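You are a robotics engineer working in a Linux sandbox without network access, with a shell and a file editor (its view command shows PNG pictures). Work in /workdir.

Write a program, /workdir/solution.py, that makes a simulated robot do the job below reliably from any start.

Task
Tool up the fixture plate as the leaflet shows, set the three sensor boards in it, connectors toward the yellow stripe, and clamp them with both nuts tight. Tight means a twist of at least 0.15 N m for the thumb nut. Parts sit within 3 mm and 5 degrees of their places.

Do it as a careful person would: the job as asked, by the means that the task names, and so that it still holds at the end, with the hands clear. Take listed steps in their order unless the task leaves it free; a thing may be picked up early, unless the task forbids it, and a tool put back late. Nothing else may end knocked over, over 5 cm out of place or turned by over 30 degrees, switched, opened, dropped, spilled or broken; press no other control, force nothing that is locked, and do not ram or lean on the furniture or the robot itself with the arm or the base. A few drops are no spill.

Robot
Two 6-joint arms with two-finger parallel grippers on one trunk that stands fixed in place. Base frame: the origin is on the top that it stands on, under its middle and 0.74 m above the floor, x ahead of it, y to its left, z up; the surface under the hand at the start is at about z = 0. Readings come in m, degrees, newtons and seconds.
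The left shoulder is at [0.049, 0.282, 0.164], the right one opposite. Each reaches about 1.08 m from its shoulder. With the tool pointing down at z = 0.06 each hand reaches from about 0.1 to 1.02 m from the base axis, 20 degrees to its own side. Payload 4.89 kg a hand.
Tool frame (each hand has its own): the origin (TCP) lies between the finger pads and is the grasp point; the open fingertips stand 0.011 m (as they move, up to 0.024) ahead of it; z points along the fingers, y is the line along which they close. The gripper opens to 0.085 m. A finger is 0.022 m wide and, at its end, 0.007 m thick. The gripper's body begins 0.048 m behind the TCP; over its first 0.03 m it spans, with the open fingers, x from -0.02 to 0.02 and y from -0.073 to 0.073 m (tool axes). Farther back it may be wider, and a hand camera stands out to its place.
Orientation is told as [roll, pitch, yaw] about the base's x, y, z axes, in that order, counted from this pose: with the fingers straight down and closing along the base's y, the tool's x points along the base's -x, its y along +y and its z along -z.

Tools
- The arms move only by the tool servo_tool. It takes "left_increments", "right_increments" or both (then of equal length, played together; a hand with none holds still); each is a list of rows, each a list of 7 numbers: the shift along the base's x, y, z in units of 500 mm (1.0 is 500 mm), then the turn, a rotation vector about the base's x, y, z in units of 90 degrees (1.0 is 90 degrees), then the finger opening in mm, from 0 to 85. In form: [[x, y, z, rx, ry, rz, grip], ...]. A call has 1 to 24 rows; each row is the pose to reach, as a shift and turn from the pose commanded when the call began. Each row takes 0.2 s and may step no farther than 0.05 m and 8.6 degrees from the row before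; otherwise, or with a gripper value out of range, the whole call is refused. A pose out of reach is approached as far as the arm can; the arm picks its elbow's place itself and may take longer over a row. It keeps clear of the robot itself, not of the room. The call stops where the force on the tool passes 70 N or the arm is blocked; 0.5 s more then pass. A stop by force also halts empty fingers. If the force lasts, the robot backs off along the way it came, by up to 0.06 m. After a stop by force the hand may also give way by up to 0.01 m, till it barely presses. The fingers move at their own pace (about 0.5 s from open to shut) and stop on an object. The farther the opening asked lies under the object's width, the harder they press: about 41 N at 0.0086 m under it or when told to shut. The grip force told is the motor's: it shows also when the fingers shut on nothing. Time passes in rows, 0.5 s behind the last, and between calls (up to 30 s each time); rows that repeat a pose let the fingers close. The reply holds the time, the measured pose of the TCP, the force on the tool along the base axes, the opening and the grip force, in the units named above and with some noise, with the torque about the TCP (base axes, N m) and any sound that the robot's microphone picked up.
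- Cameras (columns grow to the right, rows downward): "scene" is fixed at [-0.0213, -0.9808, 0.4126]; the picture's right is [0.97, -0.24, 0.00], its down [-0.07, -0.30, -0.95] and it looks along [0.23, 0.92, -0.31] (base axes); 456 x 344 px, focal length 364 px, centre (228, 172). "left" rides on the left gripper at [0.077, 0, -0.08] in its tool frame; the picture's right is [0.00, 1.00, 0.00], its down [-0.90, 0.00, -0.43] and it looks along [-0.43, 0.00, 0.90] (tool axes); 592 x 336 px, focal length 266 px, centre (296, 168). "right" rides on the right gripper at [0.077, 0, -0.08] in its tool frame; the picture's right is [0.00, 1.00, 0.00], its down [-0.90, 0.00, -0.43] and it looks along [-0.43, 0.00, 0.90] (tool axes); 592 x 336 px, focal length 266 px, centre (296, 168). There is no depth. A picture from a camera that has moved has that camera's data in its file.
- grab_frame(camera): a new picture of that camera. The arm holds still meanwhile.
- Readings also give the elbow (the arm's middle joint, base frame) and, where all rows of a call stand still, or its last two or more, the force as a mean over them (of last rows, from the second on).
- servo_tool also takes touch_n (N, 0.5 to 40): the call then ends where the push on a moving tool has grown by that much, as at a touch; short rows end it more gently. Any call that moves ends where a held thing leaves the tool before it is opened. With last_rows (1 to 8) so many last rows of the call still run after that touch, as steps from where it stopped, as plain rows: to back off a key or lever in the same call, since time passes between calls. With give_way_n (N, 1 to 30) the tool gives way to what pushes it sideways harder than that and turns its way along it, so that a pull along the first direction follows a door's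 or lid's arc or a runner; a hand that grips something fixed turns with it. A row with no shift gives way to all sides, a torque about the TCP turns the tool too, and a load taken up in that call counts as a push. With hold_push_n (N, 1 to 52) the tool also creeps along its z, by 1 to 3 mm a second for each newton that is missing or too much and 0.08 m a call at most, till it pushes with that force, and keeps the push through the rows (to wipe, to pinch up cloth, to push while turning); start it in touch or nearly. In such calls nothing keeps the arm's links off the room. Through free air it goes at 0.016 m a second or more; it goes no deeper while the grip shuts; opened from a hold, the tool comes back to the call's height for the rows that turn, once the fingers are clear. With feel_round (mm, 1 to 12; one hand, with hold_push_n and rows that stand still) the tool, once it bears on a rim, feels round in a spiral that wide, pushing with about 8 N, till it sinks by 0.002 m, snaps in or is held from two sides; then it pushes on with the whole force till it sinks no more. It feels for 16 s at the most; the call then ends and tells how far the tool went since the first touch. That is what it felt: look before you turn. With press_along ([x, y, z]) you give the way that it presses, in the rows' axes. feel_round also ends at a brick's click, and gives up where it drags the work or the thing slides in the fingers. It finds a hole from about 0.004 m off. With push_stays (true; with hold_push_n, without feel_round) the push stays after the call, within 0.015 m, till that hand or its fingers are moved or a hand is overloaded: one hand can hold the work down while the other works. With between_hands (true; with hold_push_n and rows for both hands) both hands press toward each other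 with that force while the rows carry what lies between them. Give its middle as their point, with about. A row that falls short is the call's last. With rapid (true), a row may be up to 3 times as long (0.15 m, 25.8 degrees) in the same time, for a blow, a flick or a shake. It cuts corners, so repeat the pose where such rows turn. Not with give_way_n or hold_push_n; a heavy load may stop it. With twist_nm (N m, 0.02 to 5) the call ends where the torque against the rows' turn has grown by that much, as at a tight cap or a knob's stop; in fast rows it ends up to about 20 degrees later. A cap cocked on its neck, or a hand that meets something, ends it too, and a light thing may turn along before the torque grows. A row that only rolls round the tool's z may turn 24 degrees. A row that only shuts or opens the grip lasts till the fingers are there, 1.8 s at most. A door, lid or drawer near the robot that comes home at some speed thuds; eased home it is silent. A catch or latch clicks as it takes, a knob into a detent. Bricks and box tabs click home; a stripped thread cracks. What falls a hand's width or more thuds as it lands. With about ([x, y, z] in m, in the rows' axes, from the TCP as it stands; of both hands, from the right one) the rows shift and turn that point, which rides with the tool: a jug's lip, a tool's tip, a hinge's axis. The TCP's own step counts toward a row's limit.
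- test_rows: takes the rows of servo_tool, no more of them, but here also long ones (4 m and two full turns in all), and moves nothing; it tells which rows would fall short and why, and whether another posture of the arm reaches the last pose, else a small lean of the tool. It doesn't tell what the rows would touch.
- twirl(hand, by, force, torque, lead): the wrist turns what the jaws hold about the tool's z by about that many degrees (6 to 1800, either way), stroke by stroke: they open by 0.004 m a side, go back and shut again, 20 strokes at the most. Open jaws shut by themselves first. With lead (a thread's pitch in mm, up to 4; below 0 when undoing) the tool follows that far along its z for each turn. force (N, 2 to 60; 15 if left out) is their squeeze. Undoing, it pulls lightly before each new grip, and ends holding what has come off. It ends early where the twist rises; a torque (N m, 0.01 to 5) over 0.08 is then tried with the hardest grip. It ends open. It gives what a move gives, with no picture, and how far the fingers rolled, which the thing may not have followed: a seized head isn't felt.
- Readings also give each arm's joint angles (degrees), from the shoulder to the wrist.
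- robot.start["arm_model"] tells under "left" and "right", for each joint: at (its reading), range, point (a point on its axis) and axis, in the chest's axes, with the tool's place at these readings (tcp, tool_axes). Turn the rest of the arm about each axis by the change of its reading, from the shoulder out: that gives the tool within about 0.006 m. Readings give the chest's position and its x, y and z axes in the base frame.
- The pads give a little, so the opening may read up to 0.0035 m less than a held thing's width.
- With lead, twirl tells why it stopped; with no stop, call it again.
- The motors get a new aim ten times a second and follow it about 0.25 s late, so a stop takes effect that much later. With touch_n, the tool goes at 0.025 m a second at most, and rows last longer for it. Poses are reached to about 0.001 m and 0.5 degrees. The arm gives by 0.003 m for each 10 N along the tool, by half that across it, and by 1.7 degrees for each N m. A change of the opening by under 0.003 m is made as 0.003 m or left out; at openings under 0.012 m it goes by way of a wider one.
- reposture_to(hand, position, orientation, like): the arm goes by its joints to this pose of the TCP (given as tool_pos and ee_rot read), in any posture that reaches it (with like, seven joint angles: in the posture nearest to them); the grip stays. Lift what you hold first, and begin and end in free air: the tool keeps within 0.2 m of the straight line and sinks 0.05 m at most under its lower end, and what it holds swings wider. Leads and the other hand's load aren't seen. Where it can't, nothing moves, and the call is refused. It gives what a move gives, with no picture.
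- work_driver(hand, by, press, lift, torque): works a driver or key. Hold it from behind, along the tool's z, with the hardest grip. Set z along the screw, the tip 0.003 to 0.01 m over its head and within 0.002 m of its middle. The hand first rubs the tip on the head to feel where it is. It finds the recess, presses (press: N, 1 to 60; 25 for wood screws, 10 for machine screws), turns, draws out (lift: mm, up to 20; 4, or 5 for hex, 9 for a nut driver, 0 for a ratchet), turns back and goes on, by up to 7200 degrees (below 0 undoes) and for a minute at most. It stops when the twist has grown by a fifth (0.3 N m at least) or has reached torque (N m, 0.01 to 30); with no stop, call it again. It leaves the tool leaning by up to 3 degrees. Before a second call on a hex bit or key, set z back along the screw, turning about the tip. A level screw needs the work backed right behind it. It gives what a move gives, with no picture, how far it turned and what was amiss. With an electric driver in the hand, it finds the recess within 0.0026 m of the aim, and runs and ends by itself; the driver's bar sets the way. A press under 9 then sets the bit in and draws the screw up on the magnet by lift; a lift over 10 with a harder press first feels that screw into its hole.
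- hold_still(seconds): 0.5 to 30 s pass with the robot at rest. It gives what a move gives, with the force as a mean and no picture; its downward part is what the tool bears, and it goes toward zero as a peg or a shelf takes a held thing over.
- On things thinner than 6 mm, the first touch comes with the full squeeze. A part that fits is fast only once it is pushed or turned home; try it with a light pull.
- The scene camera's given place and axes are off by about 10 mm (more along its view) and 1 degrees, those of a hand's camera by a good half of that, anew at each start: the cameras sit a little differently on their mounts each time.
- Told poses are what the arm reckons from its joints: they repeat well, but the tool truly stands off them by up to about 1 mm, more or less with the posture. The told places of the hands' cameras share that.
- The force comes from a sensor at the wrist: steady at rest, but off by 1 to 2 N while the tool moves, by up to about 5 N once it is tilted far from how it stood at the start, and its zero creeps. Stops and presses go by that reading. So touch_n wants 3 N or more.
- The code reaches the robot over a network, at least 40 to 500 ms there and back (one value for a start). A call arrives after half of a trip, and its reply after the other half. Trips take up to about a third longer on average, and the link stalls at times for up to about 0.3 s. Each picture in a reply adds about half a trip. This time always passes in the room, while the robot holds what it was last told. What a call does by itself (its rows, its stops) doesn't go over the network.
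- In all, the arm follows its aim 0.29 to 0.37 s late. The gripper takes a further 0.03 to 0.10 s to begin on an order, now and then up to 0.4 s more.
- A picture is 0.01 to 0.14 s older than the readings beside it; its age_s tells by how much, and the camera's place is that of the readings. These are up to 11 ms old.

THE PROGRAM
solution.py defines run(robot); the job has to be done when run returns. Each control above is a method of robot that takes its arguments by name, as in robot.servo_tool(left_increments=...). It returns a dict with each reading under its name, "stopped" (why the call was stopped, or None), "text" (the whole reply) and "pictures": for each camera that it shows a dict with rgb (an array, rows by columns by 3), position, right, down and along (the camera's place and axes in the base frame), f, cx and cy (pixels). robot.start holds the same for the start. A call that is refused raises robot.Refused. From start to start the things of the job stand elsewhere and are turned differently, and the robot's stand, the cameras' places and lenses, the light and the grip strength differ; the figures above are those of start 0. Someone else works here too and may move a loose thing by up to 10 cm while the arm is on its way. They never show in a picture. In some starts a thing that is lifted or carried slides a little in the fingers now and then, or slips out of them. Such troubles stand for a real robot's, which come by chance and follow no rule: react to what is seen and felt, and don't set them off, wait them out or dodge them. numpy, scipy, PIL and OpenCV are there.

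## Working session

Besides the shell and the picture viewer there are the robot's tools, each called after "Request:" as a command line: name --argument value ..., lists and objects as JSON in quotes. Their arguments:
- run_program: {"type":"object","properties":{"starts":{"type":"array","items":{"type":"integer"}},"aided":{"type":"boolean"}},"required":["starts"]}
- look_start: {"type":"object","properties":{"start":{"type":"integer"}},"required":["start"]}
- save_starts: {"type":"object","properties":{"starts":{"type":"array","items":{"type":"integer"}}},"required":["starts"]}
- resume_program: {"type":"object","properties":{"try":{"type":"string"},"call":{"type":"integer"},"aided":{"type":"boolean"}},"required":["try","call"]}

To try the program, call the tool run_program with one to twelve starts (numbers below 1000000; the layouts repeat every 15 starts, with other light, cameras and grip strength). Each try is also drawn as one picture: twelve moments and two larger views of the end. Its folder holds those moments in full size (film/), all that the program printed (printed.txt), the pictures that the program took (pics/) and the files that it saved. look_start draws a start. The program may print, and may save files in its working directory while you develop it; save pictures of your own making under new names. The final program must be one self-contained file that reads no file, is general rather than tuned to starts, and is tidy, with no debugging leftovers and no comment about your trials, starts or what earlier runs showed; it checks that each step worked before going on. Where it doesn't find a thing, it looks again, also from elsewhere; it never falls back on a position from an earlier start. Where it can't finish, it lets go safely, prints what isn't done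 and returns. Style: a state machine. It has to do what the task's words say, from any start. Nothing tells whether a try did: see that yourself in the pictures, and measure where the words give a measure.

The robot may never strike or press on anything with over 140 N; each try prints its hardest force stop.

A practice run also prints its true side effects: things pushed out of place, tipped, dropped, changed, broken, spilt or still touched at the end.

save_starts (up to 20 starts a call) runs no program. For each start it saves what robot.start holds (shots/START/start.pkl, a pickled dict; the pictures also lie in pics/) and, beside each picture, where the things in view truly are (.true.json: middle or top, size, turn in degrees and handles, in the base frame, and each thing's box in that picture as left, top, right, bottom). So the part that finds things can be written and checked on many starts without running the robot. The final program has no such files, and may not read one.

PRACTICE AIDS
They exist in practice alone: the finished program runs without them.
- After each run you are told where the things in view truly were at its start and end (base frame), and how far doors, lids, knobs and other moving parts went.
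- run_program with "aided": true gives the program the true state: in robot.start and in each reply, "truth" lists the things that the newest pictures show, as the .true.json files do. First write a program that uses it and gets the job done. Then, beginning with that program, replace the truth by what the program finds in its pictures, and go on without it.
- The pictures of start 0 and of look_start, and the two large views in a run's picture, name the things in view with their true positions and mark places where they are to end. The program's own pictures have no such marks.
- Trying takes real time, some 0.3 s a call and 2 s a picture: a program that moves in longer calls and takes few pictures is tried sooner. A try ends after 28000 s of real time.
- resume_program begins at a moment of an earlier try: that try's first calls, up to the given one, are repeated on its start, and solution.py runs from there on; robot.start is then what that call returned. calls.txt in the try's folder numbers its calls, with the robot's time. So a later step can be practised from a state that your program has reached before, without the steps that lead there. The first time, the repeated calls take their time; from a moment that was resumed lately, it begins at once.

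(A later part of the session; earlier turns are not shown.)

```bash
cd /workdir; cat src/a_head* src/b_kin* src/c_shapes* src/d_view*
```

```text
"""Tools up the fixture plate as the leaflet shows and clamps three sensor boards in it.

Lengths are in metres and angles in degrees unless a name says otherwise. A pose is a
4 x 4 matrix. Parts have their origin in the middle of their underside.
"""
import collections
import functools
import heapq
import itertools
import math

import cv2
import numpy as np
from scipy.spatial.transform import Rotation

MM = 0.001
UP = np.array([0.0, 0.0, 1.0])


# --------------------------------------------------------------------------------------
# Poses
# --------------------------------------------------------------------------------------

def pose(position=(0.0, 0.0, 0.0), rotation=None):
    result = np.eye(4)
    result[:3, 3] = position
    if rotation is not None:
        result[:3, :3] = rotation
    return result


def turn(axis, degrees):
    """A turn about 'x', 'y' or 'z' as a pose."""
    i, j = {"x": (1, 2), "y": (2, 0), "z": (0, 1)}[axis]
    c, s = math.cos(math.radians(degrees)), math.sin(math.radians(degrees))
    result = np.eye(4)
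    result[i, i], result[i, j], result[j, i], result[j, j] = c, -s, s, c
    return result


def flat(x, y, z=0.0, yaw=0.0):
    return pose((x, y, z)) @ turn("z", yaw)


def raised(frame, height):
    return pose((0.0, 0.0, height)) @ frame


def inverse(frame):
    return pose(-frame[:3, :3].T @ frame[:3, 3], frame[:3, :3].T)


def apply(frame, points):
    return np.asarray(points) @ frame[:3, :3].T + frame[:3, 3]


def nudged(frame, step):
    """The pose shifted by step[:3] and turned about its origin by step[3:] (radians)."""
    return pose(frame[:3, 3] + step[:3], cv2.Rodrigues(np.asarray(step[3:], float))[0] @ frame[:3, :3])


def difference(frame, start):
    """The step that nudges start onto frame."""
    spin = Rotation.from_matrix(frame[:3, :3] @ start[:3, :3].T).as_rotvec()
    return np.concatenate([frame[:3, 3] - start[:3, 3], spin])


def distance(a, b):
    return float(np.linalg.norm(a[:3, 3] - b[:3, 3]))


def angle_between(a, b):
    return math.degrees(np.linalg.norm(difference(a, b)[3:]))


def yaw_of(frame):
    return math.degrees(math.atan2(frame[1, 0] - frame[0, 1], frame[0, 0] + frame[1, 1]))


def tilt_of(frame):
    return math.degrees(math.acos(np.clip(frame[2, 2], -1.0, 1.0)))


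def wrap(degrees, period=360.0):
    return (degrees + period / 2) % period - period / 2


def unit(vectors):
    vectors = np.asarray(vectors, float)
    return vectors / np.maximum(np.linalg.norm(vectors, axis=-1, keepdims=True), 1e-12)


def spread(shift, lean, spin=None):
    """Standard deviations of a pose: shift (one or three values), lean and spin (degrees)."""
    angles = np.radians([lean, lean, lean if spin is None else spin])
    return np.concatenate([np.broadcast_to(shift, 3), angles])


DOWN = turn("y", 180.0)


def hand_pose(position, yaw=0.0, pitch=0.0, roll=0.0):
    """The tool pointing down; a positive pitch swings its camera up and over it."""
    return pose(position) @ turn("z", yaw) @ turn("y", pitch) @ turn("x", roll) @ DOWN


# --------------------------------------------------------------------------------------
# The arms: joints and bulk
# --------------------------------------------------------------------------------------

class Kinematics:
    """One arm with its elbow up. The left arm is worked out as the mirror of a right one."""

    def __init__(self, start, side):
        model = start["arm_model"][side]
        self.mirror = np.diag([1.0, -1.0 if side == "left" else 1.0, 1.0, 1.0])
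        chest = np.array(start["chest position"])
        points = (np.array(model["point"]) + chest) @ self.mirror[:3, :3]
        axes = np.array(model["axis"]) @ self.mirror[:3, :3]
        tcp = (np.array(model["tcp"]) + chest) @ self.mirror[:3, :3]
        across = axes[1]
        self.base = points[0]
        self.upper = np.linalg.norm(np.cross(points[3] - points[1], across))
        self.fore = np.linalg.norm(np.cross(points[4] - points[3], across))
        self.offset = abs((points[5] - points[0]) @ across)
        self.wrist = abs((points[6] - points[5]) @ axes[5])
        self.hand = abs((tcp - points[5]) @ axes[6])
        self.limits = np.delete(np.array(model["range"]), 2, axis=0)

    def joints(self, tool):
        """The six joint angles for a pose of the tool, or None where it is out of reach."""
        tool = self.mirror @ tool @ self.mirror
        x, z = tool[:3, 0], tool[:3, 2]
        centre = tool[:3, 3] - self.hand * z - self.base
        radius = math.hypot(centre[0], centre[1])
        if radius < self.offset + 0.012:
            return None
        swing = math.atan2(centre[1], centre[0]) - math.asin(self.offset / radius)
        ahead = np.array([math.cos(swing), math.sin(swing), 0.0])
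        across = np.array([-ahead[1], ahead[0], 0.0])
        if abs(z @ across) > 0.95:
            return None
        link = unit(np.cross(z, across))
        out, up = (centre - self.wrist * link) @ ahead, (centre - self.wrist * link)[2]
        bend = (out ** 2 + up ** 2 - self.upper ** 2 - self.fore ** 2) / (2 * self.upper * self.fore)
        if abs(bend) > 0.985:
            return None
        elbow = math.acos(bend)
        lift = math.atan2(out, up) - math.atan2(self.fore * math.sin(elbow), self.upper + self.fore * bend)
        nod = lift + elbow - math.atan2(-link[2], link @ ahead)
        roll = math.atan2(-x @ np.cross(z, link), -x @ link)
        angles = np.degrees([swing, lift, elbow, nod, math.pi / 2 - math.asin(z @ across), roll])
        inside = (angles > self.limits[:, 0] + 2.0) & (angles < self.limits[:, 1] - 2.0)
        return angles if inside.all() else None

    def frames(self, angles):
        """For rows of joint angles: the arm's own directions, its joints' places, the tool poses."""
        q = np.radians(np.atleast_2d(angles))
        sin, cos = (lambda a: np.sin(a)[:, None]), (lambda a: np.cos(a)[:, None])
        ahead = np.stack([np.cos(q[:, 0]), np.sin(q[:, 0]), 0 * q[:, 0]], axis=1)
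        across = np.cross(UP, ahead)
        elbow = self.base + self.upper * (ahead * sin(q[:, 1]) + UP * cos(q[:, 1]))
        wrist = elbow + self.fore * (ahead * sin(q[:, 1] + q[:, 2]) + UP * cos(q[:, 1] + q[:, 2]))
        nod = q[:, 1] + q[:, 2] - q[:, 3]
        link = ahead * cos(nod) - UP * sin(nod)
        z = -np.cross(link, across) * sin(q[:, 4]) + across * cos(q[:, 4])
        x = -link * cos(q[:, 5]) - np.cross(z, link) * sin(q[:, 5])
        centre = wrist + self.offset * across + self.wrist * link
        tools = np.tile(np.eye(4), (len(q), 1, 1))
        tools[:, :3] = np.stack([x, np.cross(z, x), z, centre + self.hand * z], axis=2)
        return across, link, elbow, wrist, centre, self.mirror @ tools @ self.mirror

    def tools(self, angles):
        return self.frames(angles)[-1]

    def balls(self, angles):
        """Balls that fill the links: centres (rows, balls, 3), radii, and each ball's link.

        Links: 0 foot, 1 shoulder, 2 upper arm, 3 forearm, 4 wrist, 5 flange, 6 gripper, 7 camera.
        """
        across, link, elbow, wrist, centre, tools = self.frames(angles)
        base = np.broadcast_to(self.base, across.shape)
        x, y, z, tcp = np.moveaxis(self.mirror[:3, :3] @ tools[:, :3], 2, 0)
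        side = self.offset * across
        rods = [(0, base - 0.10 * UP, base + 0.02 * UP, 0.060, 5),
                (1, base + 0.038 * across, base + 0.158 * across, 0.060, 5),
                (2, base + 0.138 * across, elbow + 0.138 * across, 0.050, 14),
                (3, elbow + 0.027 * across, elbow + 0.147 * across, 0.056, 4),
                (3, elbow + 0.007 * across, wrist + 0.007 * across, 0.040, 14),
                (4, wrist - 0.013 * across, wrist + side, 0.041, 6),
                (4, wrist + side - 0.01 * link, centre, 0.041, 5),
                (5, centre - 0.02 * z, centre + 0.10 * z, 0.041, 6),
                (6, tcp - 0.12 * z, tcp - 0.08 * z, 0.045, 2),
                (6, tcp - 0.06 * z - 0.045 * y, tcp - 0.06 * z + 0.045 * y, 0.028, 2),
                (6, tcp - 0.01 * z - 0.045 * y, tcp - 0.01 * z + 0.045 * y, 0.018, 2),
                (7, tcp - 0.095 * z + 0.07 * x, tcp, 0.030, 1)]
        centres = [a + (b - a) * t for _, a, b, _, n in rods for t in np.linspace(0, 1, n)]
        radii = np.array([rod[3] for rod in rods for _ in range(rod[4])])
        links = np.array([rod[0] for rod in rods for _ in range(rod[4])])
        return np.stack(centres, axis=1) @ self.mirror[:3, :3], radii, links


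# --------------------------------------------------------------------------------------
# Shapes of the plate, the parts and the hand
# --------------------------------------------------------------------------------------

PLATE_TOP = 0.042
PLATE_HALF = (0.089, 0.151)
SLOTS = (-0.082, 0.0, 0.082)
STUDS = (-0.137, 0.137)
STUD_HEIGHT = 0.041
DOWEL_HEIGHT = 0.010
DOWEL_ROW = 0.0515
LEDGE = 0.014
PEG = 0.010
BOARD_THICKNESS = 0.0016

# Colour mixes that rise on crossing an edge outward.
BRIGHTER = (0.30, 0.59, 0.11)
DARKER = (-0.30, -0.59, -0.11)
OFF_RED = (-0.8, 0.4, 0.4)
OFF_YELLOW = (-0.4, -0.4, 0.8)
OFF_GREY = (-1.0, 0.0, 1.0)
ANY = (0.0, 0.0, 0.0)


class Shape:
    """Solid boxes and upright cylinders, and the edges on them that a camera can measure.

    An edge point has a tangent, an outward direction, a colour cue and a role: a STEP is
    measured wherever it shows, a RIDGE is a thin bright line, an OUTLINE is measured only
    where the shape does not lie behind it.
    """

    STEP, RIDGE, OUTLINE = 0, 1, 2

    def __init__(self):
        self.boxes, self.cylinders, self.sides, self.holes = [], [], [], []
        self.edges = np.zeros((0, 14))

    @staticmethod
    def corners(low, high, count=2):
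        """A box's corners, with count points along each of its level edges."""
        return np.array(list(itertools.product(*map(np.linspace, low, high, (count, count, 2)))))

    def _add(self, points, tangents, outward, cue, role, weight):
        columns = [np.broadcast_to(c, (len(points), 3)) for c in (points, tangents, outward, cue)]
        extra = np.broadcast_to([role, weight], (len(points), 2))
        self.edges = np.vstack([self.edges, np.hstack(columns + [extra])])

    def line(self, a, b, outward, cue, role=STEP, pitch=0.003, weight=1.0):
        a, b = np.array(a, float), np.array(b, float)
        length = np.linalg.norm(b - a)
        count = max(1, round(length / pitch) - 1)
        points = a + (b - a) * ((np.arange(count) + 1) / (count + 1))[:, None]
        self._add(points, (b - a) / length, unit(outward), cue, role, weight)

    def rectangle(self, x0, x1, y0, y1, z, cue, role=STEP, pitch=0.003, weight=1.0):
        corners = [(x0, y0, z), (x1, y0, z), (x1, y1, z), (x0, y1, z)]
        for k, outward in enumerate([(0, -1, 0), (1, 0, 0), (0, 1, 0), (-1, 0, 0)]):
            self.line(corners[k], corners[(k + 1) % 4], outward, cue, role, pitch, weight)

    def circle(self, centre, radius, cue, role=STEP, count=12, weight=1.0, lean=0.0):
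        angles = (np.arange(count) + 0.5) * 2 * math.pi / count
        radial = np.stack([np.cos(angles), np.sin(angles), 0 * angles], axis=1)
        self._add(np.array(centre) + radius * radial, np.cross(UP, radial), unit(radial + lean * UP), cue, role, weight)

    def box(self, x0, x1, y0, y1, z0, z1, cue=None, pitch=0.003):
        low, high = np.array([x0, y0, z0]), np.array([x1, y1, z1])
        self.boxes.append((low, high))
        if cue is None:
            return
        for along in range(3):
            others = [axis for axis in range(3) if axis != along]
            for ends in itertools.product((0, 1), repeat=2):
                a, b, outward = low.copy(), high.copy(), np.zeros(3)
                for axis, end in zip(others, ends):
                    a[axis] = b[axis] = (low, high)[end][axis]
                    outward[axis] = 2 * end - 1
                self.line(a, b, outward, cue, self.OUTLINE, pitch)

    def cylinder(self, x, y, radius, z0, z1, cue=None, chamfer=0.0):
        z0, z1 = z0 + chamfer, z1 - chamfer
        self.cylinders.append((np.array([x, y]), radius, z0, z1))
        if cue is not None:
            self.circle((x, y, z0), radius, cue, self.OUTLINE, 24, lean=-1.0)
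            self.circle((x, y, z1), radius, cue, self.OUTLINE, 24, lean=1.0)
            self.sides.append((np.array([x, y]), radius, z0, z1, cue))

    def hole(self, x, y, radius, z0, z1, weight=1.0):
        self.holes.append((x, y, radius, z0, z1))
        self.circle((x, y, z1), radius, BRIGHTER, weight=weight)

    def sketch(self):
        """The same solids with every crease as an edge, to be found in any stance on any background."""
        result = Shape()
        for low, high in self.boxes:
            result.box(*np.column_stack([low, high]).ravel(), ANY, max(0.0025, (high - low).max() / 50))
        for centre, radius, z0, z1 in self.cylinders:
            result.cylinder(*centre, radius, z0, z1, ANY)
        edges = result.edges[np.unique(result.edges[:, :3].round(5), axis=0, return_index=True)[1]]
        around = edges[:, 6:9], np.cross(edges[:, 3:6], edges[:, 6:9])
        quarters = sum(self.contains(edges[:, :3] + sign * 0.4 * MM * way).astype(int) for way in around for sign in (-1, 1))
        result.edges = edges[quarters % 2 == 1]
        result.edges[:, 12] = self.STEP
        for x, y, radius, *ends in self.holes:
            for z in ends:
                result.circle((x, y, z), radius, BRIGHTER)
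        return result

    def hides(self, eye, points):
        """Which points the shape hides from the eye; all in the shape's own axes."""
        rays = points - eye
        rays = np.where(np.abs(rays) < 1e-9, 1e-9, rays)
        hidden = np.zeros(len(points), bool)
        for low, high in self.boxes:
            a, b = (low - eye) / rays, (high - eye) / rays
            enter, leave = np.minimum(a, b).max(axis=1), np.maximum(a, b).min(axis=1)
            hidden |= (enter < leave) & (enter < 1.0) & (leave > 0.0)
        for centre, radius, z0, z1 in self.cylinders:
            start, square = eye[:2] - centre, (rays[:, :2] ** 2).sum(axis=1)
            middle = -(rays[:, :2] @ start) / square
            rest = middle ** 2 - (start @ start - radius ** 2) / square
            half = np.sqrt(np.maximum(rest, 0.0))
            a, b = (z0 - eye[2]) / rays[:, 2], (z1 - eye[2]) / rays[:, 2]
            enter, leave = np.maximum(middle - half, np.minimum(a, b)), np.minimum(middle + half, np.maximum(a, b))
            hidden |= (rest > 0) & (enter < leave) & (enter < 1.0) & (leave > 0.0)
        return hidden

    def edges_from(self, eye):
        """The edge points in sight from the eye, and their outward directions across the sight line."""
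        extra = Shape()
        for centre, radius, z0, z1, cue in self.sides:
            toward = eye[:2] - centre
            if np.linalg.norm(toward) > 2.5 * radius:
                for sign in (-1, 1):
                    angle = math.atan2(toward[1], toward[0]) + sign * math.acos(radius / np.linalg.norm(toward))
< truncated lines 338-513 >
....centre = picture["f"], np.array([picture["cx"], picture["cy"]]) - 0.5
        self.arm, self.tool, self.robot_bulk = arm, tool, robot_bulk
        self.fingers = finger_shape(round(gap / MM))
        some = self.smooth[::4, ::4].reshape(-1, 3)
        bluish = some[(some[:, 2] > 1.12 * some[:, 0]) & (some[:, 2] > 50)]
        if len(bluish) > 0.15 * len(some):
            arm.table_colour = np.median(bluish, axis=0)
        self.balance = self.TABLE_TONE / arm.table_colour

    def forget(self):
        """Drops what was worked out from the camera's place on the hand."""
        for name in ("colours", "open"):
            self.__dict__.pop(name, None)

    def colours(self):
        """Masks of the colours of the table and of the parts, judged against the table's tone."""
        red, green, blue = np.moveaxis(self.smooth * self.balance + 0.02, 2, 0)
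        table = ((blue > 1.30 * red) & (green > 0.42) & (blue > 1.06 * green)
                 & (np.abs(green ** 2 / (red * blue) - 1.08) < 0.2))
        masks = {"table": table,
                 "red": (red > 1.55 * green) & (red > 1.5 * blue) & (red > 0.2),
                 "yellow": (red > 1.7 * blue) & (green > 1.45 * blue) & (red > 0.95 * green) & (red < 1.5 * green) & (red > 0.45),
                 "green": (green > 1.15 * red) & (green > 1.12 * blue) & (green > 0.2)}
        plain = ~(table | masks["red"] | masks["yellow"] | masks["green"])
        masks["pale"], masks["dark"] = plain & (green > 0.85), plain & (green <= 0.85)
        return {name: mask & self.open for name, mask in masks.items()}

    def fill(self, kind):
        """The mask of the pixels that a part of that kind could cover, with its holes and marks."""
        grey = self.colours["pale"] | self.colours["dark"]
        light = grey & (self.smooth[..., 1] * self.balance[1] > 0.6)
        mask = {"pin": light, "nut": light, "bar": grey, "block": self.colours["red"], "board": self.colours["green"],
                "sleeve": self.colours["yellow"]}[kind]
        return cv2.morphologyEx(mask.astype(np.uint8), cv2.MORPH_CLOSE, disc(6)) & self.open

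    def open(self):
        """The mask of the pixels that neither the fingers nor the arms cover."""
        mask = np.ones(self.rgb.shape[:2], np.uint8)
        for low, high in self.fingers.boxes[:-1]:
            corners = self.project(apply(self.tool, Shape.corners(low, high)))[0]
            cv2.fillConvexPoly(mask, cv2.convexHull(corners.round().astype(np.int32)), 0)
        if self.robot_bulk is not None:
            centres, radii = self.robot_bulk
            for pixel, depth, radius in zip(*self.project(centres), radii):
                if depth > 1.5 * radius and np.abs(pixel).max() < 1000:
                    cv2.circle(mask, pixel.round().astype(int).tolist(), round(1.15 * radius * self.focal / depth), 0, -1)
        return mask.astype(bool)

    def covered(self, plate):
        """The mask of the pixels that show the plate."""
        mask, (low, high) = np.zeros(self.rgb.shape[:2], np.uint8), PLATE.boxes[0]
        points = apply(plate, Shape.corners(low - 0.002, high + 0.001, 12))
        pixels, depth = self.project(points)
        if (depth > 0.02).any():
            cv2.fillConvexPoly(mask, cv2.convexHull(pixels[depth > 0.02].round().astype(np.int32)), 1)
        return mask.astype(bool)

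    @property
    def camera(self):
        return self.tool @ self.arm.mount

    @functools.lru_cache(maxsize=6)
    def slopes(self):
        return [cv2.Sobel(self.smooth, cv2.CV_32F, 1 - k, k, ksize=3) / 8 for k in (0, 1)]

    def grain(self, blur):
        """The direction of the edge at each pixel as the cosine and sine of twice its angle, 0 where there is none."""
        x, y = self.slopes()
        cosine, sine, power = (cv2.GaussianBlur(product.mean(axis=2), (0, 0), blur) for product in (x * x - y * y, 2 * x * y, x * x + y * y))
        return np.dstack([cosine, sine]) / (power + self.FAINT ** 2)[..., None]

    def crests(self):
        return cv2.morphologyEx(self.smooth @ np.float32(BRIGHTER), cv2.MORPH_TOPHAT, np.ones((5, 5))) / 2

    def project(self, points):
        """Pixels and depths of points."""
        local = apply(inverse(self.camera), points)
        depth = np.maximum(local[..., 2], 1e-4)
        return local[..., :2] / depth[..., None] * self.focal + self.centre, depth

    def on_level(self, pixels, height):
        """Where the sight lines through pixels meet a level plane."""
        camera, pixels = self.camera, np.asarray(pixels, float)
        rays = np.concatenate([(pixels - self.centre) / self.focal, np.ones(pixels.shape[:-1] + (1,))], axis=-1)
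        rays = rays @ camera[:3, :3].T
        return camera[:3, 3] + rays * ((height - camera[2, 3]) / np.minimum(rays[..., 2], -1e-3))[..., None]

    def within(self, pixels, border=3.0):
        size = np.array(self.rgb.shape[1::-1])
        return ((pixels >= border) & (pixels <= size - 1 - border)).all(axis=-1)

    def shows(self, points, others=()):
        """Which points lie in the picture, behind neither a finger nor one of the other things."""
        seen = self.within(self.project(points)[0])
        for shape, frame in ((self.fingers, self.tool), *others):
            back = inverse(frame)
            seen &= ~shape.hides(apply(back, self.camera[:3, 3]), apply(back, points))
        return seen

    def sample(self, pixels, image=None):
        pixels = np.asarray(pixels, np.float32)
        return cv2.remap(self.smooth if image is None else image, pixels[..., 0], pixels[..., 1],
                         cv2.INTER_LINEAR if image is not None else cv2.INTER_CUBIC, borderMode=cv2.BORDER_REPLICATE)


def edge_response(slopes, cues):
    """How well colour slopes across an edge agree with its cue."""
    cued, light = (slopes * cues).sum(axis=-1), np.abs(slopes @ BRIGHTER)
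    by_hue = cued + np.clip(3 * cued, 0.0, light)
    unknown = light + 0.5 * np.abs(slopes @ OFF_GREY)
    return np.select([~cues.any(axis=-1), np.abs(cues.sum(axis=-1)) < 0.1], [unknown, by_hue], cued)


def edges_in_view(view, shape, frame, others=()):
    """A shape's edge points that a picture shows, their pixels and their outward normals."""
    eye = view.camera[:3, 3]
    edges, outward = shape.edges_from(apply(inverse(frame), eye))
    points, outward = apply(frame, edges[:, :3]), outward @ frame[:3, :3].T
    pixels, depth = view.project(points)
    margin, lift = outward * (depth * 2.5 / view.focal)[:, None], unit(eye - points) * MM
    seen = view.shows(points + margin + lift, others) & view.shows(points - margin + lift, others)
    return edges[seen], pixels[seen], unit(view.project(points[seen] + 1e-4 * outward[seen])[0] - pixels[seen])


def slide(views, shape, frame, reach, others=(), most=100):
    """Slides a shape over its level by up to reach to where its edges fit the pictures best.

    Returns a score from 0 to 1 and the pose.
    """
    step = max(min(view.project(frame[:3, 3])[1] / view.focal for view in views), reach / 30)
    shifts = np.arange(-math.ceil(reach / step), math.ceil(reach / step) + 1, dtype=np.float32) * step
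    scores, total = np.zeros((len(shifts), len(shifts))), 3.0
    for view in views:
        edges, pixels, normals = edges_in_view(view, shape, frame, others)
        if len(edges) < 4:
            continue
        some = np.unique(np.linspace(0, len(edges) - 1, most).round().astype(int))
        edges, pixels, normals = edges[some], pixels[some, None, None], normals[some].astype(np.float32)
        by_x, by_y = [(view.project(apply(frame, edges[:, :3]) + MM * axis)[0][:, None, None] - pixels) / MM for axis in np.eye(3)[:2]]
        places = (pixels + by_x * shifts[:, None, None] + by_y * shifts[:, None]).reshape(len(edges), -1, 2)
        slopes = sum(view.sample(places, view.slopes()[k]) * normals[:, k, None, None] for k in (0, 1))
        response = edge_response(slopes, edges[:, None, 9:12].astype(np.float32))
        ridge = edges[:, 12] == Shape.RIDGE
        if ridge.any():
            response[ridge] = view.sample(places[ridge], view.crests)
        scores += (edges[:, 13] @ np.tanh(np.maximum(response, 0.0) / 15.0)).reshape(scores.shape)
        total += edges[:, 13].sum()
    row, column = np.unravel_index(scores.argmax(), scores.shape)
    return float(scores.max() / total), pose((shifts[row], shifts[column], 0.0)) @ frame


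class Matches:
    """A shape's edge points, each with the strongest fitting edge in a picture near it."""

    STEP = 0.25

    def __init__(self, view, shape, frame, width, others=()):
        self.view = view
        self.edges, pixels, self.normals = edges_in_view(view, shape, frame, others)
        self.found, self.strength = pixels, np.zeros(len(pixels))
        if len(pixels):
            self._search(pixels, width)

    def _search(self, pixels, width):
        pad = 8
        offsets = np.arange(-round(width / self.STEP) - pad, round(width / self.STEP) + pad + 1) * self.STEP
        profile = self.view.sample(pixels[:, None] + self.normals[:, None] * offsets[None, :, None])
        slopes = (profile[:, pad + 2:2 - pad] - profile[:, pad - 2:-pad - 2]) / (4 * self.STEP)
        crests = (2 * profile[:, pad:-pad] - profile[:, 2 * pad - 1:-1] - profile[:, 1:1 - 2 * pad]) @ BRIGHTER / 4
        response = np.where(self.edges[:, 12:13] == Shape.RIDGE, crests,
                            edge_response(slopes, self.edges[:, None, 9:12]))
        offsets, middle = offsets[pad:-pad], response[:, 1:-1]
        peaks = np.where((middle >= response[:, :-2]) & (middle > response[:, 2:]), middle, 0.0)
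        best = (peaks * (1 - 0.5 * (offsets[1:-1] / width) ** 2)).argmax(axis=1)
        rows = np.arange(len(best))
        a, b, c = response[rows, best], response[rows, best + 1], response[rows, best + 2]
        offset = offsets[best + 1] + self.STEP * np.clip(0.5 * (a - c) / np.minimum(a - 2 * b + c, -1e-6), -1, 1)
        self.found, self.strength = pixels + self.normals * offset[:, None], np.maximum(peaks[rows, best], 0.0)

    def errors(self, frame):
        """Pixel errors of the edge points, and their derivatives by a nudge of the pose."""
        points, camera = apply(frame, self.edges[:, :3]), self.view.camera
        pixels, depth = self.view.project(points)
        plane = (pixels - self.view.centre) / self.view.focal
        slope = np.column_stack([self.normals, -(self.normals * plane).sum(axis=1)])
        slope = slope @ camera[:3, :3].T * (self.view.focal / depth)[:, None]
        errors = ((pixels - self.found) * self.normals).sum(axis=1)
        return errors, np.hstack([slope, np.cross(points - frame[:3, 3], slope)])

    def trust(self, errors, scale):
        return np.clip((self.strength - 2.0) / 5.0, 0.0, 1.0) / (1 + (errors / scale) ** 2) ** 2


class Fit:
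    """A shape's pose refined on pictures.

    The deviation tells how far the pose may lie from the expected one, in the base's axes or
    in those of a pivot. frame is the pose, information what the pictures tell about it, support
    the share of the edge points in sight that found their edge and count the number that did.
    """

    PIXEL_NOISE = 0.6

    def __init__(self, shape, start, views, deviation, widths=(6, 4, 2.5, 2), others=(), expected=None, pivot=None):
        expected = start if expected is None else expected
        pivot = pose(expected[:3, 3]) if pivot is None else pivot
        at_pivot = np.kron(np.eye(2), pivot[:3, :3].T)
        at_pivot[:3, 3:] = pivot[:3, :3].T @ np.cross(np.eye(3), pivot[:3, 3] - expected[:3, 3]).T
        prior, frame = at_pivot.T @ np.diag(1 / np.asarray(deviation) ** 2) @ at_pivot, start
        for width in widths:
            self.matches = [Matches(view, shape, frame, width, others) for view in views]
            weights = np.concatenate([m.edges[:, 13] for m in self.matches])
            for scale in (width, width / 2, width / 2.5):
                results = [m.errors(frame) for m in self.matches]
                errors, slopes = np.concatenate([r[0] for r in results]), np.vstack([r[1] for r in results])
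                trust = np.concatenate([m.trust(r[0], scale) for m, r in zip(self.matches, results)])
                weighted = slopes.T * trust * weights / self.PIXEL_NOISE ** 2
                self.information = weighted @ slopes
                pull = weighted @ errors + prior @ difference(frame, expected)
                frame = nudged(frame, -np.linalg.solve(self.information + prior, pull))
        self.frame = frame
        self.hits = np.concatenate([m.trust(m.errors(frame)[0], 1.5) for m in self.matches])
        self.edges = np.vstack([m.edges for m in self.matches])
        self.count = float(self.hits.sum())
        self.support = float(self.hits @ weights / max(weights.sum(), 1.0))
        self.deviation = np.sqrt(np.diag(np.linalg.inv(self.information + prior)))


def calibrate(arm, views, plate):
    """Finds how the camera sits on the hand from views of the plate; returns the plate's pose.

    Returns None if too few of the views show the plate.
    """
    nominal = arm.mount
    reading_noise = np.diag(spread(0.25 * MM, 0.07) ** 2)
    prior = np.concatenate([spread(6 * MM, 0.6), spread((0.1, 0.1, 0.4 * MM), 0.06, 30.0)])
    state = np.zeros(12)
    for reach, depths, fewest in ((0.030, (-0.015, -0.005, 0.005, 0.015), 2), (0.010, (0.0,), 3), (0.004, (0.0,), 4)):
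        sightings = []
        for view in views:
            starts = [pose(depth * view.camera[:3, 2]) @ nudged(plate, state[6:]) for depth in depths]
            start = max((slide([view], PLATE, start, reach) for start in starts), key=lambda found: found[0])[1]
            fit = Fit(PLATE, start, [view], spread(10 * MM, 0.5, 3.0), (8, 6, 4, 3, 2))
            if fit.support > 0.65 and fit.count > 60:
                noise = np.linalg.inv(fit.information + np.eye(6)) + reading_noise
                sightings.append((view, inverse(view.camera) @ fit.frame, np.linalg.cholesky(np.linalg.inv(noise)).T))
        if len(sightings) < fewest:
            arm.mount = nominal
            return None

        def errors(x):
            mount, place = nudged(nominal, x[:6]), nudged(plate, x[6:])
            return np.concatenate([w @ difference(v.tool @ mount @ seen, place) for v, seen, w in sightings] + [x / prior])

        weights = np.ones(6 * len(sightings) + 12)
        for _ in range(6):
            now = errors(state)
            slopes = np.column_stack([(errors(state + 1e-6 * e) - now) / 1e-6 for e in np.eye(12)])
            state = state - np.linalg.lstsq(slopes * weights[:, None], now * weights, rcond=None)[0]
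            misfits = np.linalg.norm(errors(state)[:-12].reshape(-1, 6), axis=1)
            weights[:-12] = np.repeat(1 / np.maximum(1.0, misfits / 5), 6)
        arm.mount = nudged(nominal, state[:6])
    return nudged(plate, state[6:])
```

```bash
cd /workdir; sed -n 125,297p src/c_shapes.py; sed -n 1,20p src/d_view.py
```

```text
            enter, leave = np.maximum(middle - half, np.minimum(a, b)), np.minimum(middle + half, np.maximum(a, b))
            hidden |= (rest > 0) & (enter < leave) & (enter < 1.0) & (leave > 0.0)
        return hidden

    def edges_from(self, eye):
        """The edge points in sight from the eye, and their outward directions across the sight line."""
        extra = Shape()
        for centre, radius, z0, z1, cue in self.sides:
            toward = eye[:2] - centre
            if np.linalg.norm(toward) > 2.5 * radius:
                for sign in (-1, 1):
                    angle = math.atan2(toward[1], toward[0]) + sign * math.acos(radius / np.linalg.norm(toward))
                    radial = np.array([math.cos(angle), math.sin(angle), 0.0])
                    foot = np.append(centre, 0.0) + radius * radial
                    extra.line(foot + z0 * UP, foot + z1 * UP, radial, cue, self.OUTLINE, 0.002)
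        edges = np.vstack([self.edges, extra.edges])
        points, sight = edges[:, :3], unit(edges[:, :3] - eye)
        outward = np.cross(edges[:, 3:6], sight)
        steep = np.linalg.norm(outward, axis=1) > 0.3
        outward = unit(outward) * np.sign((outward * edges[:, 6:9]).sum(axis=1))[:, None]
        outline = edges[:, 12] == self.OUTLINE
        probe = np.where(outline[:, None], points + 0.5 * MM * outward + 0.2 * sight, points - 0.5 * MM * sight)
        keep = steep & ~self.hides(eye, probe)
        return edges[keep], outward[keep]

    def contains(self, points, margin=0.0):
        inside = np.zeros(len(points), bool)
        for low, high in self.boxes:
            inside |= ((points > low - margin) & (points < high + margin)).all(axis=1)
        for centre, radius, z0, z1 in self.cylinders:
            inside |= ((np.linalg.norm(points[:, :2] - centre, axis=1) < radius + margin)
                       & (points[:, 2] > z0 - margin) & (points[:, 2] < z1 + margin))
        return inside

    def middle(self):
        return (self.skin(0.002).min(axis=0) + self.skin(0.002).max(axis=0)) / 2

    def radius(self):
        return np.linalg.norm(self.skin(0.002) - self.middle, axis=1).max()

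    @functools.lru_cache(maxsize=256)
    def skin(self, pitch):
        """Points spread over the shape's surface, its corners included."""
        def steps(a, b):
            return np.linspace(a, b, max(2, math.ceil((b - a) / pitch) + 1))

        groups = []
        for low, high in self.boxes:
            grid = np.stack(np.meshgrid(*map(steps, low, high)), axis=-1).reshape(-1, 3)
            groups.append(grid[((grid == low) | (grid == high)).any(axis=1)])
        for centre, radius, z0, z1 in self.cylinders:
            for r, z in [(r, z) for r in steps(0.0, radius)[:-1] for z in (z0, z1)] + [(radius, z) for z in steps(z0, z1)]:
                angles = np.linspace(0, 2 * math.pi, max(1, math.ceil(2 * math.pi * r / min(pitch, radius / 2))), False)
                groups.append(np.column_stack([centre[0] + r * np.cos(angles), centre[1] + r * np.sin(angles), z + 0 * angles]))
        points = np.vstack(groups)
        return points[~self.contains(points, -1e-4)]


def plate_shape():
    """The plate, with its origin in the middle of its top and x toward the yellow stripe."""
    shape, (hx, hy) = Shape(), PLATE_HALF
    shape.box(-hx, hx, -hy, hy, -PLATE_TOP, 0.0)
    shape.rectangle(-hx, hx, -hy, hy, 0.0, DARKER, pitch=0.006)
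    shape.line((0.0696, -0.108, 0), (0.0696, 0.108, 0), (-1, 0, 0), OFF_YELLOW, pitch=0.006)
    for sign in (-1, 1):
        shape.line((0.0696, sign * 0.108, 0), (0.087, sign * 0.108, 0), (0, sign, 0), OFF_YELLOW)
    for y in SLOTS:
        shape.circle((0, y, 0), 0.0039, BRIGHTER)
        for x, dy in itertools.product((-DOWEL_ROW, DOWEL_ROW), (-0.018, 0.018)):
            shape.cylinder(x, y + dy, 0.003, 0.0, DOWEL_HEIGHT)
    for y in STUDS:
        shape.cylinder(0.0, y, 0.003, 0.0, STUD_HEIGHT)
    return shape


def pin_shape(cue):
    shape = Shape()
    shape.cylinder(0, 0, 0.0036, 0.0, PEG + MM)
    shape.cylinder(0, 0, 0.007, PEG, PEG + LEDGE, cue, 0.8 * MM)
    return shape


def block_shape():
    """The stop block, with its ledge toward +x."""
    shape = Shape()
    shape.box(-0.013, 0.013, -0.030, 0.030, 0.0, LEDGE, OFF_RED)
    shape.box(-0.013, 0.0045, -0.030, 0.030, 0.0, 0.021, OFF_RED)
    for y0, y1 in ((-0.030, -0.0275), (0.0275, 0.030)):
        shape.box(-0.013, 0.013, y0, y1, 0.0, 0.021, OFF_RED)
    shape.edges = shape.edges[np.unique(shape.edges[:, :3].round(5), axis=0, return_index=True)[1]]
    for y in (-0.018, 0.018):
        shape.hole(-0.004, y, 0.0032, 0.0, 0.021, weight=2.0)
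    return shape


def sleeve_shape():
    shape = Shape()
    shape.cylinder(0, 0, 0.009, 0.0, 0.019, OFF_YELLOW, 0.5 * MM)
    shape.hole(0, 0, 0.0035, 0.0, 0.019)
    return shape


def nut_shape():
    shape = Shape()
    shape.cylinder(0, 0, 0.0073, 0.0, 0.0093)
    shape.cylinder(0, 0, 0.0126, 0.0093, 0.020, ANY)
    shape.hole(0, 0, 0.0033, 0.0, 0.020, weight=2.0)
    return shape


def bar_shape(cue):
    """The hold-down bar, along y, on its three pads."""
    shape = Shape()
    shape.box(-0.011, 0.011, -0.151, 0.151, 0.003, 0.015, cue, pitch=0.005)
    for y in SLOTS:
        shape.box(-0.009, 0.009, y - 0.012, y + 0.012, 0.0, 0.003)
    for y in STUDS:
        shape.hole(0, y, 0.0035, 0.003, 0.015)
    return shape


def board_shape():
    """The sensor board, with its connector toward +x."""
    shape, top = Shape(), BOARD_THICKNESS
    shape.box(-0.040, 0.040, -0.025, 0.025, 0.0, top)
    shape.box(0.0195, 0.0305, -0.016, 0.016, top, 0.0126)
    shape.cylinder(-0.022, -0.011, 0.004, top, 0.0096)
    shape.rectangle(-0.0395, 0.0395, -0.0245, 0.0245, top, BRIGHTER, Shape.RIDGE)
    shape.rectangle(0.0215, 0.0285, -0.014, 0.014, 0.0126, BRIGHTER)
    shape.rectangle(0.0195, 0.0305, -0.016, 0.016, 0.0126, DARKER)
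    shape.circle((-0.022, -0.011, 0.0096), 0.004, DARKER)
    return shape


def fingertip(gap):
    """How far the fingertips stand ahead of the TCP at an opening."""
    return math.sqrt(0.05715 ** 2 - (gap / 2 - 0.005) ** 2) - 0.0325


def finger_shape(millimetres):
    """Both fingers and their links at an opening, in the tool's axes."""
    shape, half, tip = Shape(), millimetres * MM / 2, fingertip(millimetres * MM)
    for width, y0, y1, z0, z1 in ((0.011, 0.0, 0.0075, tip - 0.038, tip),
                                  (0.008, 0.005, 0.014, tip - 0.038, tip - 0.018),
                                  (0.0135, 0.004, 0.022, tip - 0.045, tip - 0.032),
                                  (0.0135, 0.004, 0.031, -0.050, tip - 0.040),
                                  (0.0195, 0.001, 0.014, -0.050, tip - 0.038)):
        shape.box(-width, width, half + y0, half + y1, z0, z1)
        shape.box(-width, width, -half - y1, -half - y0, z0, z1)
    reach = 0.058 + 0.015 * millimetres / 85
    shape.box(-0.020, 0.020, -reach, reach, -0.085, -0.048)
    return shape


def palm_shape():
    """The gripper's housing and the camera on its bracket, in the tool's axes."""
    shape = Shape()
    shape.cylinder(0, 0, 0.042, -0.150, -0.078)
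    shape.box(0.030, 0.095, -0.024, 0.024, -0.125, -0.072)
    return shape


PALM = palm_shape()
PLATE = plate_shape()
PLATE_SKETCH = PLATE.sketch()
SHAPES = {"pin": pin_shape(OFF_GREY), "block": block_shape(), "board": board_shape(),
          "sleeve": sleeve_shape(), "bar": bar_shape(OFF_GREY), "nut": nut_shape()}
SHAPES_OVER_PLATE = {**SHAPES, "pin": pin_shape(ANY), "bar": bar_shape(ANY)}
SKETCHES = {kind: shape.sketch() for kind, shape in SHAPES.items()}


# --------------------------------------------------------------------------------------
# Pictures, and fitting shapes to them
# --------------------------------------------------------------------------------------

class View:
    """A hand camera's picture with the pose and the opening that the hand had."""

    TABLE_TONE = np.float32([0.75, 1.0, 1.23])
    FAINT = 4.0

    def __init__(self, picture, arm, tool, gap, robot_bulk=None):
        self.rgb = np.asarray(picture["rgb"])
        self.smooth = cv2.GaussianBlur(self.rgb.astype(np.float32), (0, 0), 0.6)
        self.focal, self.centre = picture["f"], np.array([picture["cx"], picture["cy"]]) - 0.5
        self.arm, self.tool, self.robot_bulk = arm, tool, robot_bulk
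        self.fingers = finger_shape(round(gap / MM))
        some = self.smooth[::4, ::4].reshape(-1, 3)
        bluish = some[(some[:, 2] > 1.12 * some[:, 0]) & (some[:, 2] > 50)]
        if len(bluish) > 0.15 * len(some):
```

```bash
cd /workdir; cat src/e_arm.py src/f_terrain.py src/g_route.py
```

```text
# --------------------------------------------------------------------------------------
# Moving a hand
# --------------------------------------------------------------------------------------

def straight(start, target, stride, twist=7.5):
    """Poses from start (left out) to target, at most stride and twist apart."""
    step = difference(target, start)
    count = max(1, math.ceil(np.linalg.norm(step[:3]) / stride), math.ceil(angle_between(target, start) / twist))
    return [nudged(start, step * (k + 1) / count) for k in range(count)]


class Arm:
    """One arm: its latest readings, and the pose that it was last told to hold (its aim)."""

    ROWS = 20

    def __init__(self, robot, side):
        self.robot, self.side = robot, side
        self.sign = 1.0 if side == "left" else -1.0
        self.kinematics = Kinematics(robot.start, side)
        self.note(robot.start)
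        self.opening = min(self.gap, 0.085)
        picture = robot.start["pictures"][side]
        axes = Rotation.from_matrix(np.column_stack([picture[k] for k in ("right", "down", "along")]))
        self.mount = inverse(self.tool) @ pose(picture["position"], axes.as_matrix())
        self.table_colour = np.median(np.reshape(picture["rgb"], (-1, 3)), axis=0).astype(np.float32) + 1.0
        self.rest = hand_pose((-0.28, 0.68 * self.sign, 0.42), 140 * self.sign)
        self.other, self.plate = None, None

    def note(self, reply):
        """Takes the readings from a reply; the aim is then taken to be the measured pose."""
        def reading(name):
            return np.array(reply[f"{self.side}_{name}"], float)

        lean = Rotation.from_euler("xyz", reading("ee_rot"), degrees=True).as_matrix()
        self.tool = pose(reading("tool_pos"), lean) @ DOWN
        self.angles = np.delete(reading("joint angles"), 2)
        self.force, self.torque = reading("ft_force"), reading("ft_torque")
        self.gap, self.squeeze = float(reading("finger_gap")), float(reading("grasp_force"))
        self.stopped = reply.get("stopped") or next((key for key in reply if "out of reach" in key), None)
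        self.aim, self.doubt = self.tool, 1.0
        return reply

    def rows(self, targets):
        steps = np.array([difference(target, self.aim) for target in targets])
        for before, step in zip(steps, steps[1:]):
            other_way = step[3:] - 2 * math.pi * unit(step[3:])
            if np.linalg.norm(other_way - before[3:]) < np.linalg.norm(step[3:] - before[3:]):
                step[3:] = other_way
        steps *= [2.0] * 3 + [2 / math.pi] * 3
        return {f"{self.side}_increments": [step.tolist() + [self.opening / MM] for step in steps]}

    def reaches(self, targets):
        """Whether the robot says that it can pass through the poses."""
        some = np.unique(np.linspace(0, len(targets) - 1, 24).round().astype(int))
        try:
            reply = self.robot.test_rows(**self.rows([targets[k] for k in some]))
        except self.robot.Refused:
            return False
        return not any("fall short" in key for key in reply)

    def follow(self, targets, **options):
        """Goes through poses that lie a row apart; returns False if a call was stopped."""
        for first in range(0, len(targets), self.ROWS):
            batch, start, doubt = targets[first:first + self.ROWS], self.aim, self.doubt
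            self.note(self.robot.servo_tool(**self.rows(batch), **options))
            if self.stopped and "touch_n" in options:
                way = difference(batch[-1], start)
                share = difference(self.tool, start)[:3] @ way[:3] / max(way[:3] @ way[:3], 1e-12)
                self.aim = nudged(start, share * way)
            elif not self.stopped and "hold_push_n" not in options:
                free = not options and distance(batch[-1], start) > 5 * MM
                gain = doubt / (doubt + 1.0) if free else 0.0
                self.aim = nudged(batch[-1], gain * difference(self.tool, batch[-1]))
                self.doubt = doubt * (1.0 - gain) + 0.01
            elif not self.stopped:
                self.doubt = 20.0
            if self.stopped:
                return False
        return True

    def move(self, target, stride=0.03, **options):
        return self.follow(straight(self.aim, target, stride), **options)

    def grip(self, opening):
        self.opening = float(np.clip(opening, 0.0, 0.085))
        return self.follow([self.aim])

    def bulk(self, at_rest=False):
        centres, radii, links = self.kinematics.balls(self.kinematics.joints(self.rest) if at_rest else self.angles)
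        return centres[0], radii, links

    def look(self):
        picture = self.robot.grab_frame(camera=self.side)["pictures"][self.side]
        centres, radii, links = self.bulk()
        far_centres, far_radii, _ = self.other.bulk()
        bulk = np.vstack([centres[links < 4], far_centres]), np.concatenate([radii[links < 4], far_radii])
        return View(picture, self, self.tool, self.gap, bulk)

    def viewing(self, point, reach, yaw, pitch, row=0.12):
        """The tool pose that has a point at that reach from the camera, above the picture's middle."""
        tool = hand_pose((0, 0, 0), yaw, pitch)
        return pose(np.asarray(point) - apply(tool @ self.mount, reach * unit([0.0, -row, 1.0]))) @ tool


# --------------------------------------------------------------------------------------
# What stands on the table
# --------------------------------------------------------------------------------------

CELL, GRID_ORIGIN, GRID_SIZE = 0.002, np.array([-0.2, -1.0]), (600, 1000)


def cells_of(points):
    index = np.rint((points[..., :2] - GRID_ORIGIN) / CELL).astype(int)
    return np.clip(index[..., 0], 0, GRID_SIZE[0] - 1), np.clip(index[..., 1], 0, GRID_SIZE[1] - 1)


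def on_grid(view, image, height):
    """A view's image laid onto the level grid, whose rows run along x and whose columns run along y."""
    lens = np.array([[view.focal, 0, view.centre[0]], [0, view.focal, view.centre[1]], [0, 0, 1]])
    plane = np.array([[0, CELL, GRID_ORIGIN[0]], [CELL, 0, GRID_ORIGIN[1]], [0, 0, height], [0, 0, 1]])
    homography = lens @ (inverse(view.camera) @ plane)[:3]
    grid = cv2.warpPerspective(image, homography, GRID_SIZE[::-1], flags=cv2.INTER_LINEAR | cv2.WARP_INVERSE_MAP)
    across, down, corner = homography[2].astype(np.float32)
    rows, columns = (np.arange(count, dtype=np.float32) for count in GRID_SIZE)
    grid[across * columns < -(down * rows + corner)[:, None]] = 0
    return grid


def disc(radius):
    steps = np.arange(-math.floor(radius), math.floor(radius) + 1)
    return (np.hypot(steps[:, None], steps) <= radius).astype(np.uint8)


class Terrain:
    """The space over the table; it counts as taken until the table has been seen through it."""

    LEVELS = np.array([3, 7, 11, 15, 19, 23, 28, 34, 43, 50, 57, 65, 75, 90, 110, 130, 160, 190, 220, 250]) * MM
    TALLEST = 0.29

    def __init__(self):
        self.free = np.zeros((len(self.LEVELS),) + GRID_SIZE, bool)
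        self.bare, self.seen = np.zeros((2,) + GRID_SIZE, np.int32)

    def carve(self, views, plate):
        def under(view, mask, level):
            return on_grid(view, mask, level) > 160

        def shrunk(mask):
            return cv2.erode(mask.astype(np.uint8) * 255, disc(1.0))

        for view in views:
            self.bare += under(view, shrunk(view.colours["table"]), 0.0)
            self.seen += under(view, shrunk(view.open & ~view.covered(plate)), 0.0)
        floor = self.floor()
        for view in views:
            pixels = np.stack(np.meshgrid(*map(np.arange, view.rgb.shape[1::-1])), axis=-1)
            table = view.colours["table"] & floor[cells_of(view.on_level(pixels, 0.0))]
            masks = shrunk(table), shrunk(table | (view.covered(plate) & view.open))
            for free, level in zip(self.free, self.LEVELS):
                if level < view.camera[2, 3] - 0.03:
                    free |= under(view, masks[int(level > PLATE_TOP)], level)

    def floor(self):
        return (self.bare >= 3) | (self.bare > 0.3 * self.seen)

    def heights(self, known):
        """The heights of all things but those under the mask known.

        Pictures from above leave the space over a thing unseen, so a thing of modest size is
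        taken to be as high as its rim.
        """
        heights = np.full(GRID_SIZE, self.TALLEST, np.float32)
        for free, level in zip(self.free[::-1], np.append(0.0, self.LEVELS[1:])[::-1]):
            heights[free] = level
        inward = cv2.distanceTransform((heights > 0).astype(np.uint8), cv2.DIST_L2, 3)
        unknown = cv2.morphologyEx(((heights > 0) & ~known).astype(np.uint8), cv2.MORPH_OPEN, disc(2.0))
        heights[unknown == 0] = 0.0
        count, labels, sizes, _ = cv2.connectedComponentsWithStats(unknown)
        beside_known = set(labels[cv2.dilate(known.astype(np.uint8), disc(2.0)) > 0])
        for label, (left, top, width, length, area) in list(enumerate(sizes))[1:]:
            box = np.s_[top:top + length, left:left + width]
            own, depth = labels[box] == label, inward[box]
            if area * CELL ** 2 < 0.0015 and label in beside_known:
                heights[box][own] = 0.0
            elif area * CELL ** 2 < 0.04:
                rim = heights[box][own & (np.abs(depth - np.clip(depth[own].max() / 5, 3.0, 7.0)) < 1.0)]
                heights[box][own] = np.percentile(rim if len(rim) else heights[box][own], 35) + 0.003
        return heights


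def stamp(heights, shape, frame):
    """Raises a map of heights to the top of a shape."""
    points = apply(frame, shape.skin(0.0014))
    np.maximum.at(heights, cells_of(points), points[:, 2])


def footprint(things, margin):
    """The mask of the cells within the margin of any of the (shape, pose) pairs."""
    mask = np.zeros(GRID_SIZE, np.uint8)
    for shape, frame in things:
        rows, columns = cells_of(apply(frame, shape.skin(0.02)))
        cv2.fillConvexPoly(mask, cv2.convexHull(np.column_stack([columns, rows]).astype(np.int32)), 1)
    return cv2.dilate(mask, disc(margin / CELL)).astype(bool)


def around(point, radius):
    """The mask of the cells within a radius of a point."""
    row, column = cells_of(np.asarray(point))
    return cv2.circle(np.zeros(GRID_SIZE, np.uint8), (int(column), int(row)), round(radius / CELL), 1, -1).astype(bool)


class Relief:
    """A map of heights that points of the robot can be checked against."""

    def __init__(self, heights):
        self.heights, self.grown = heights, {}

    def clears(self, points, margin, above=None):
        """For rows of points: whether all keep the margin sideways, and that much above."""
        if margin not in self.grown:
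            self.grown[margin] = cv2.dilate(self.heights, disc(margin / CELL))
        return (points[..., 2] - self.grown[margin][cells_of(points)] >= (margin if above is None else above)).all(axis=-1)


# --------------------------------------------------------------------------------------
# Ways through free air
# --------------------------------------------------------------------------------------

MAST = np.array([(0.0, 0.0, z) for z in np.arange(0.0, 0.21, 0.04)] + [(-0.02, 0.0, 0.26), (-0.04, 0.0, 0.32)])
FOOT_RADIUS = 0.078
LEAST_ROOM, AMPLE_ROOM, WAY_MARGIN, CEILING = 0.025, 0.07, 0.012, 0.42
# Places by which a way may lead: x, y toward the arm's own side, and the hand's yaw.
DETOURS = ((0.36, 0.12, 0), (0.52, 0.40, 0), (0.30, -0.10, -45), (0.40, 0.70, 45))


def carried(tools, points):
    """Points in the tool's axes, taken to each of the tool poses."""
    tools = np.asarray(tools)
    return points @ tools[:, :3, :3].transpose(0, 2, 1) + tools[:, None, :3, 3]


def room_for(arm, tools, relief, other_at_rest=False, load=None):
    """For each pose: how far the arm stays from the robot's own bulk and from the ends of its reach.

    It is 0 where the arm cannot take the pose. The points of a load need less room than the arm.
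    """
    angles, rooms = [arm.kinematics.joints(tool) for tool in tools], np.zeros(len(tools))
    able = [k for k, q in enumerate(angles) if q is not None]
    if not able:
        return rooms
    angles = np.array([angles[k] for k in able])
    centres, radii, links = arm.kinematics.balls(angles)
    far_centres, far_radii, far_links = arm.other.bulk(other_at_rest)

    def gap(places, sizes, other_places, other_sizes):
        apart = np.linalg.norm(places[:, :, None] - other_places[..., None, :, :], axis=-1)
        return (apart - np.reshape(sizes, (-1, 1)) - other_sizes).min(axis=(1, 2))

    def balls(first, last=7):
        chosen = (links >= first) & (links <= last)
        return centres[:, chosen], radii[chosen]

    gaps = [gap(*balls(4), *balls(0, 2)), gap(*balls(7), *balls(3, 3)) + 0.01,
            gap(*balls(2), far_centres, far_radii) + 0.005, gap(*balls(3), MAST, 0.0),
            LEAST_ROOM + np.minimum(0.004 * (158.0 - angles[:, 2]), 0.002 * (angles[:, 2] - 12.0))]
    if load is not None:
        points = carried(tools, load[::len(load) // 40 + 1])[able]
        gaps += [gap(points, 0.0, *bulk) + 0.015 for bulk in (balls(1, 3), (far_centres[far_links > 0], far_radii[far_links > 0]))]
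    rooms[able] = np.min(gaps, axis=0) * relief.clears(balls(4, 5)[0] - 0.03 * UP, 0.04, 0.02)
    return rooms


def hand_clears(tools, opening, relief, margin, above=None, load=None):
    """For each pose: whether the hand, and the points of what it holds, keep clear of the relief."""
    fingers = finger_shape(round(opening / MM)).skin(0.004 if margin < 0.005 else 0.008)
    points = fingers if load is None else np.vstack([fingers, load])
    return (relief.clears(carried(tools, points), margin, above)
            & relief.clears(carried(tools, PALM.skin(0.012)), max(margin, WAY_MARGIN)))


def sweep(arm, start, goal):
    """Poses along which the joints turn evenly while the height changes evenly, or None."""
    first, last = arm.kinematics.joints(start), arm.kinematics.joints(goal)
    if first is None or last is None:
        return None
    count = 2 + math.ceil(max(np.abs(last - first).max() / 4.0, distance(start, goal) / 0.015))
    tools = arm.kinematics.tools(np.linspace(first, last, count))
    tools[:, 2, 3] = np.linspace(start[2, 3], goal[2, 3], count)
    tools[0], tools[-1] = start, goal
    return list(tools)


def climb(arm, tool, opening, relief, load):
    """Poses that lead up from a pose, veering off where straight up would be tight for the arm."""
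    poses, veers = [tool], [pose(0.02 * turn("z", yaw)[:3, 0]) for yaw in range(0, 360, 45)]
    while poses[-1][2, 3] < CEILING:
        options = [raised(poses[-1], 0.015)]
        rooms = room_for(arm, options, relief, load=load)
        if rooms[0] < AMPLE_ROOM:
            aside = [veer @ options[0] for veer in veers]
            clear = hand_clears(aside, opening, relief, WAY_MARGIN, load=load)
            options, rooms = options + aside, np.append(rooms, (room_for(arm, aside, relief, load=load) - 0.003) * clear)
        if rooms.max() < LEAST_ROOM:
            break
        poses.append(options[rooms.argmax()])
    return poses


def routes(arm, start, goal, opening, relief, load=None):
    """Yields clear ways from start to goal, the lowest first, each with its room and as legs."""
    def up_to(poses, height):
        return poses[:1 + sum(tool[2, 3] < height - 0.005 for tool in poses)]

    climbs = [climb(arm, tool, opening, relief, load) for tool in (start, goal)]
    lowest = min(start[2, 3], goal[2, 3])
    for detour in [[]] + [[hand_pose((x, y * arm.sign, 0.0), yaw * arm.sign)] for x, y, yaw in DETOURS]:
        for height in np.arange(max(lowest, 0.14), CEILING, 0.06) if detour else np.arange(lowest, max(lowest + MM, CEILING), 0.015):
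            up, down = (up_to(poses, height) for poses in climbs)
            stops = [up[-1], *(raised(tool, height) for tool in detour), down[-1]]
            if not hand_clears(stops, opening, relief, WAY_MARGIN, load=load).all():
                continue
            across = [sweep(arm, a, b) for a, b in zip(stops, stops[1:])]
            if all(leg is not None and hand_clears(leg, opening, relief, WAY_MARGIN, load=load).all() for leg in across):
                legs = [up, *across, down[::-1]]
                room = room_for(arm, [tool for leg in legs for tool in leg[::2]][1:], relief, load=load).min()
                if room >= LEAST_ROOM:
                    yield room, legs


def rows_along(start, legs, stride):
    """The legs thinned out to rows, with a pause at each corner."""
    rows = [start]
    for leg in legs:
        if distance(leg[-1], rows[-1]) < MM and angle_between(leg[-1], rows[-1]) < 1.0 and leg is not legs[-1]:
            continue
        if len(rows) > 1:
            rows.append(rows[-1])
        for tool, following in zip(leg, leg[1:] + [None]):
            if following is None or distance(following, rows[-1]) > stride or angle_between(following, rows[-1]) > 7.5:
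                rows += straight(rows[-1], tool, stride)
    return rows[1:]


def travel(arm, goal, relief, load=None):
    """Takes the hand to a pose; returns False if there is no way or the move was stopped."""
    for room, legs in itertools.islice(routes(arm, arm.aim, goal, max(arm.gap, arm.opening), relief, load), 8):
        rows = rows_along(arm.aim, legs, 0.045 if load is None else 0.03)
        if room >= AMPLE_ROOM or arm.reaches(rows):
            return arm.follow(rows + [goal])
    return False
```

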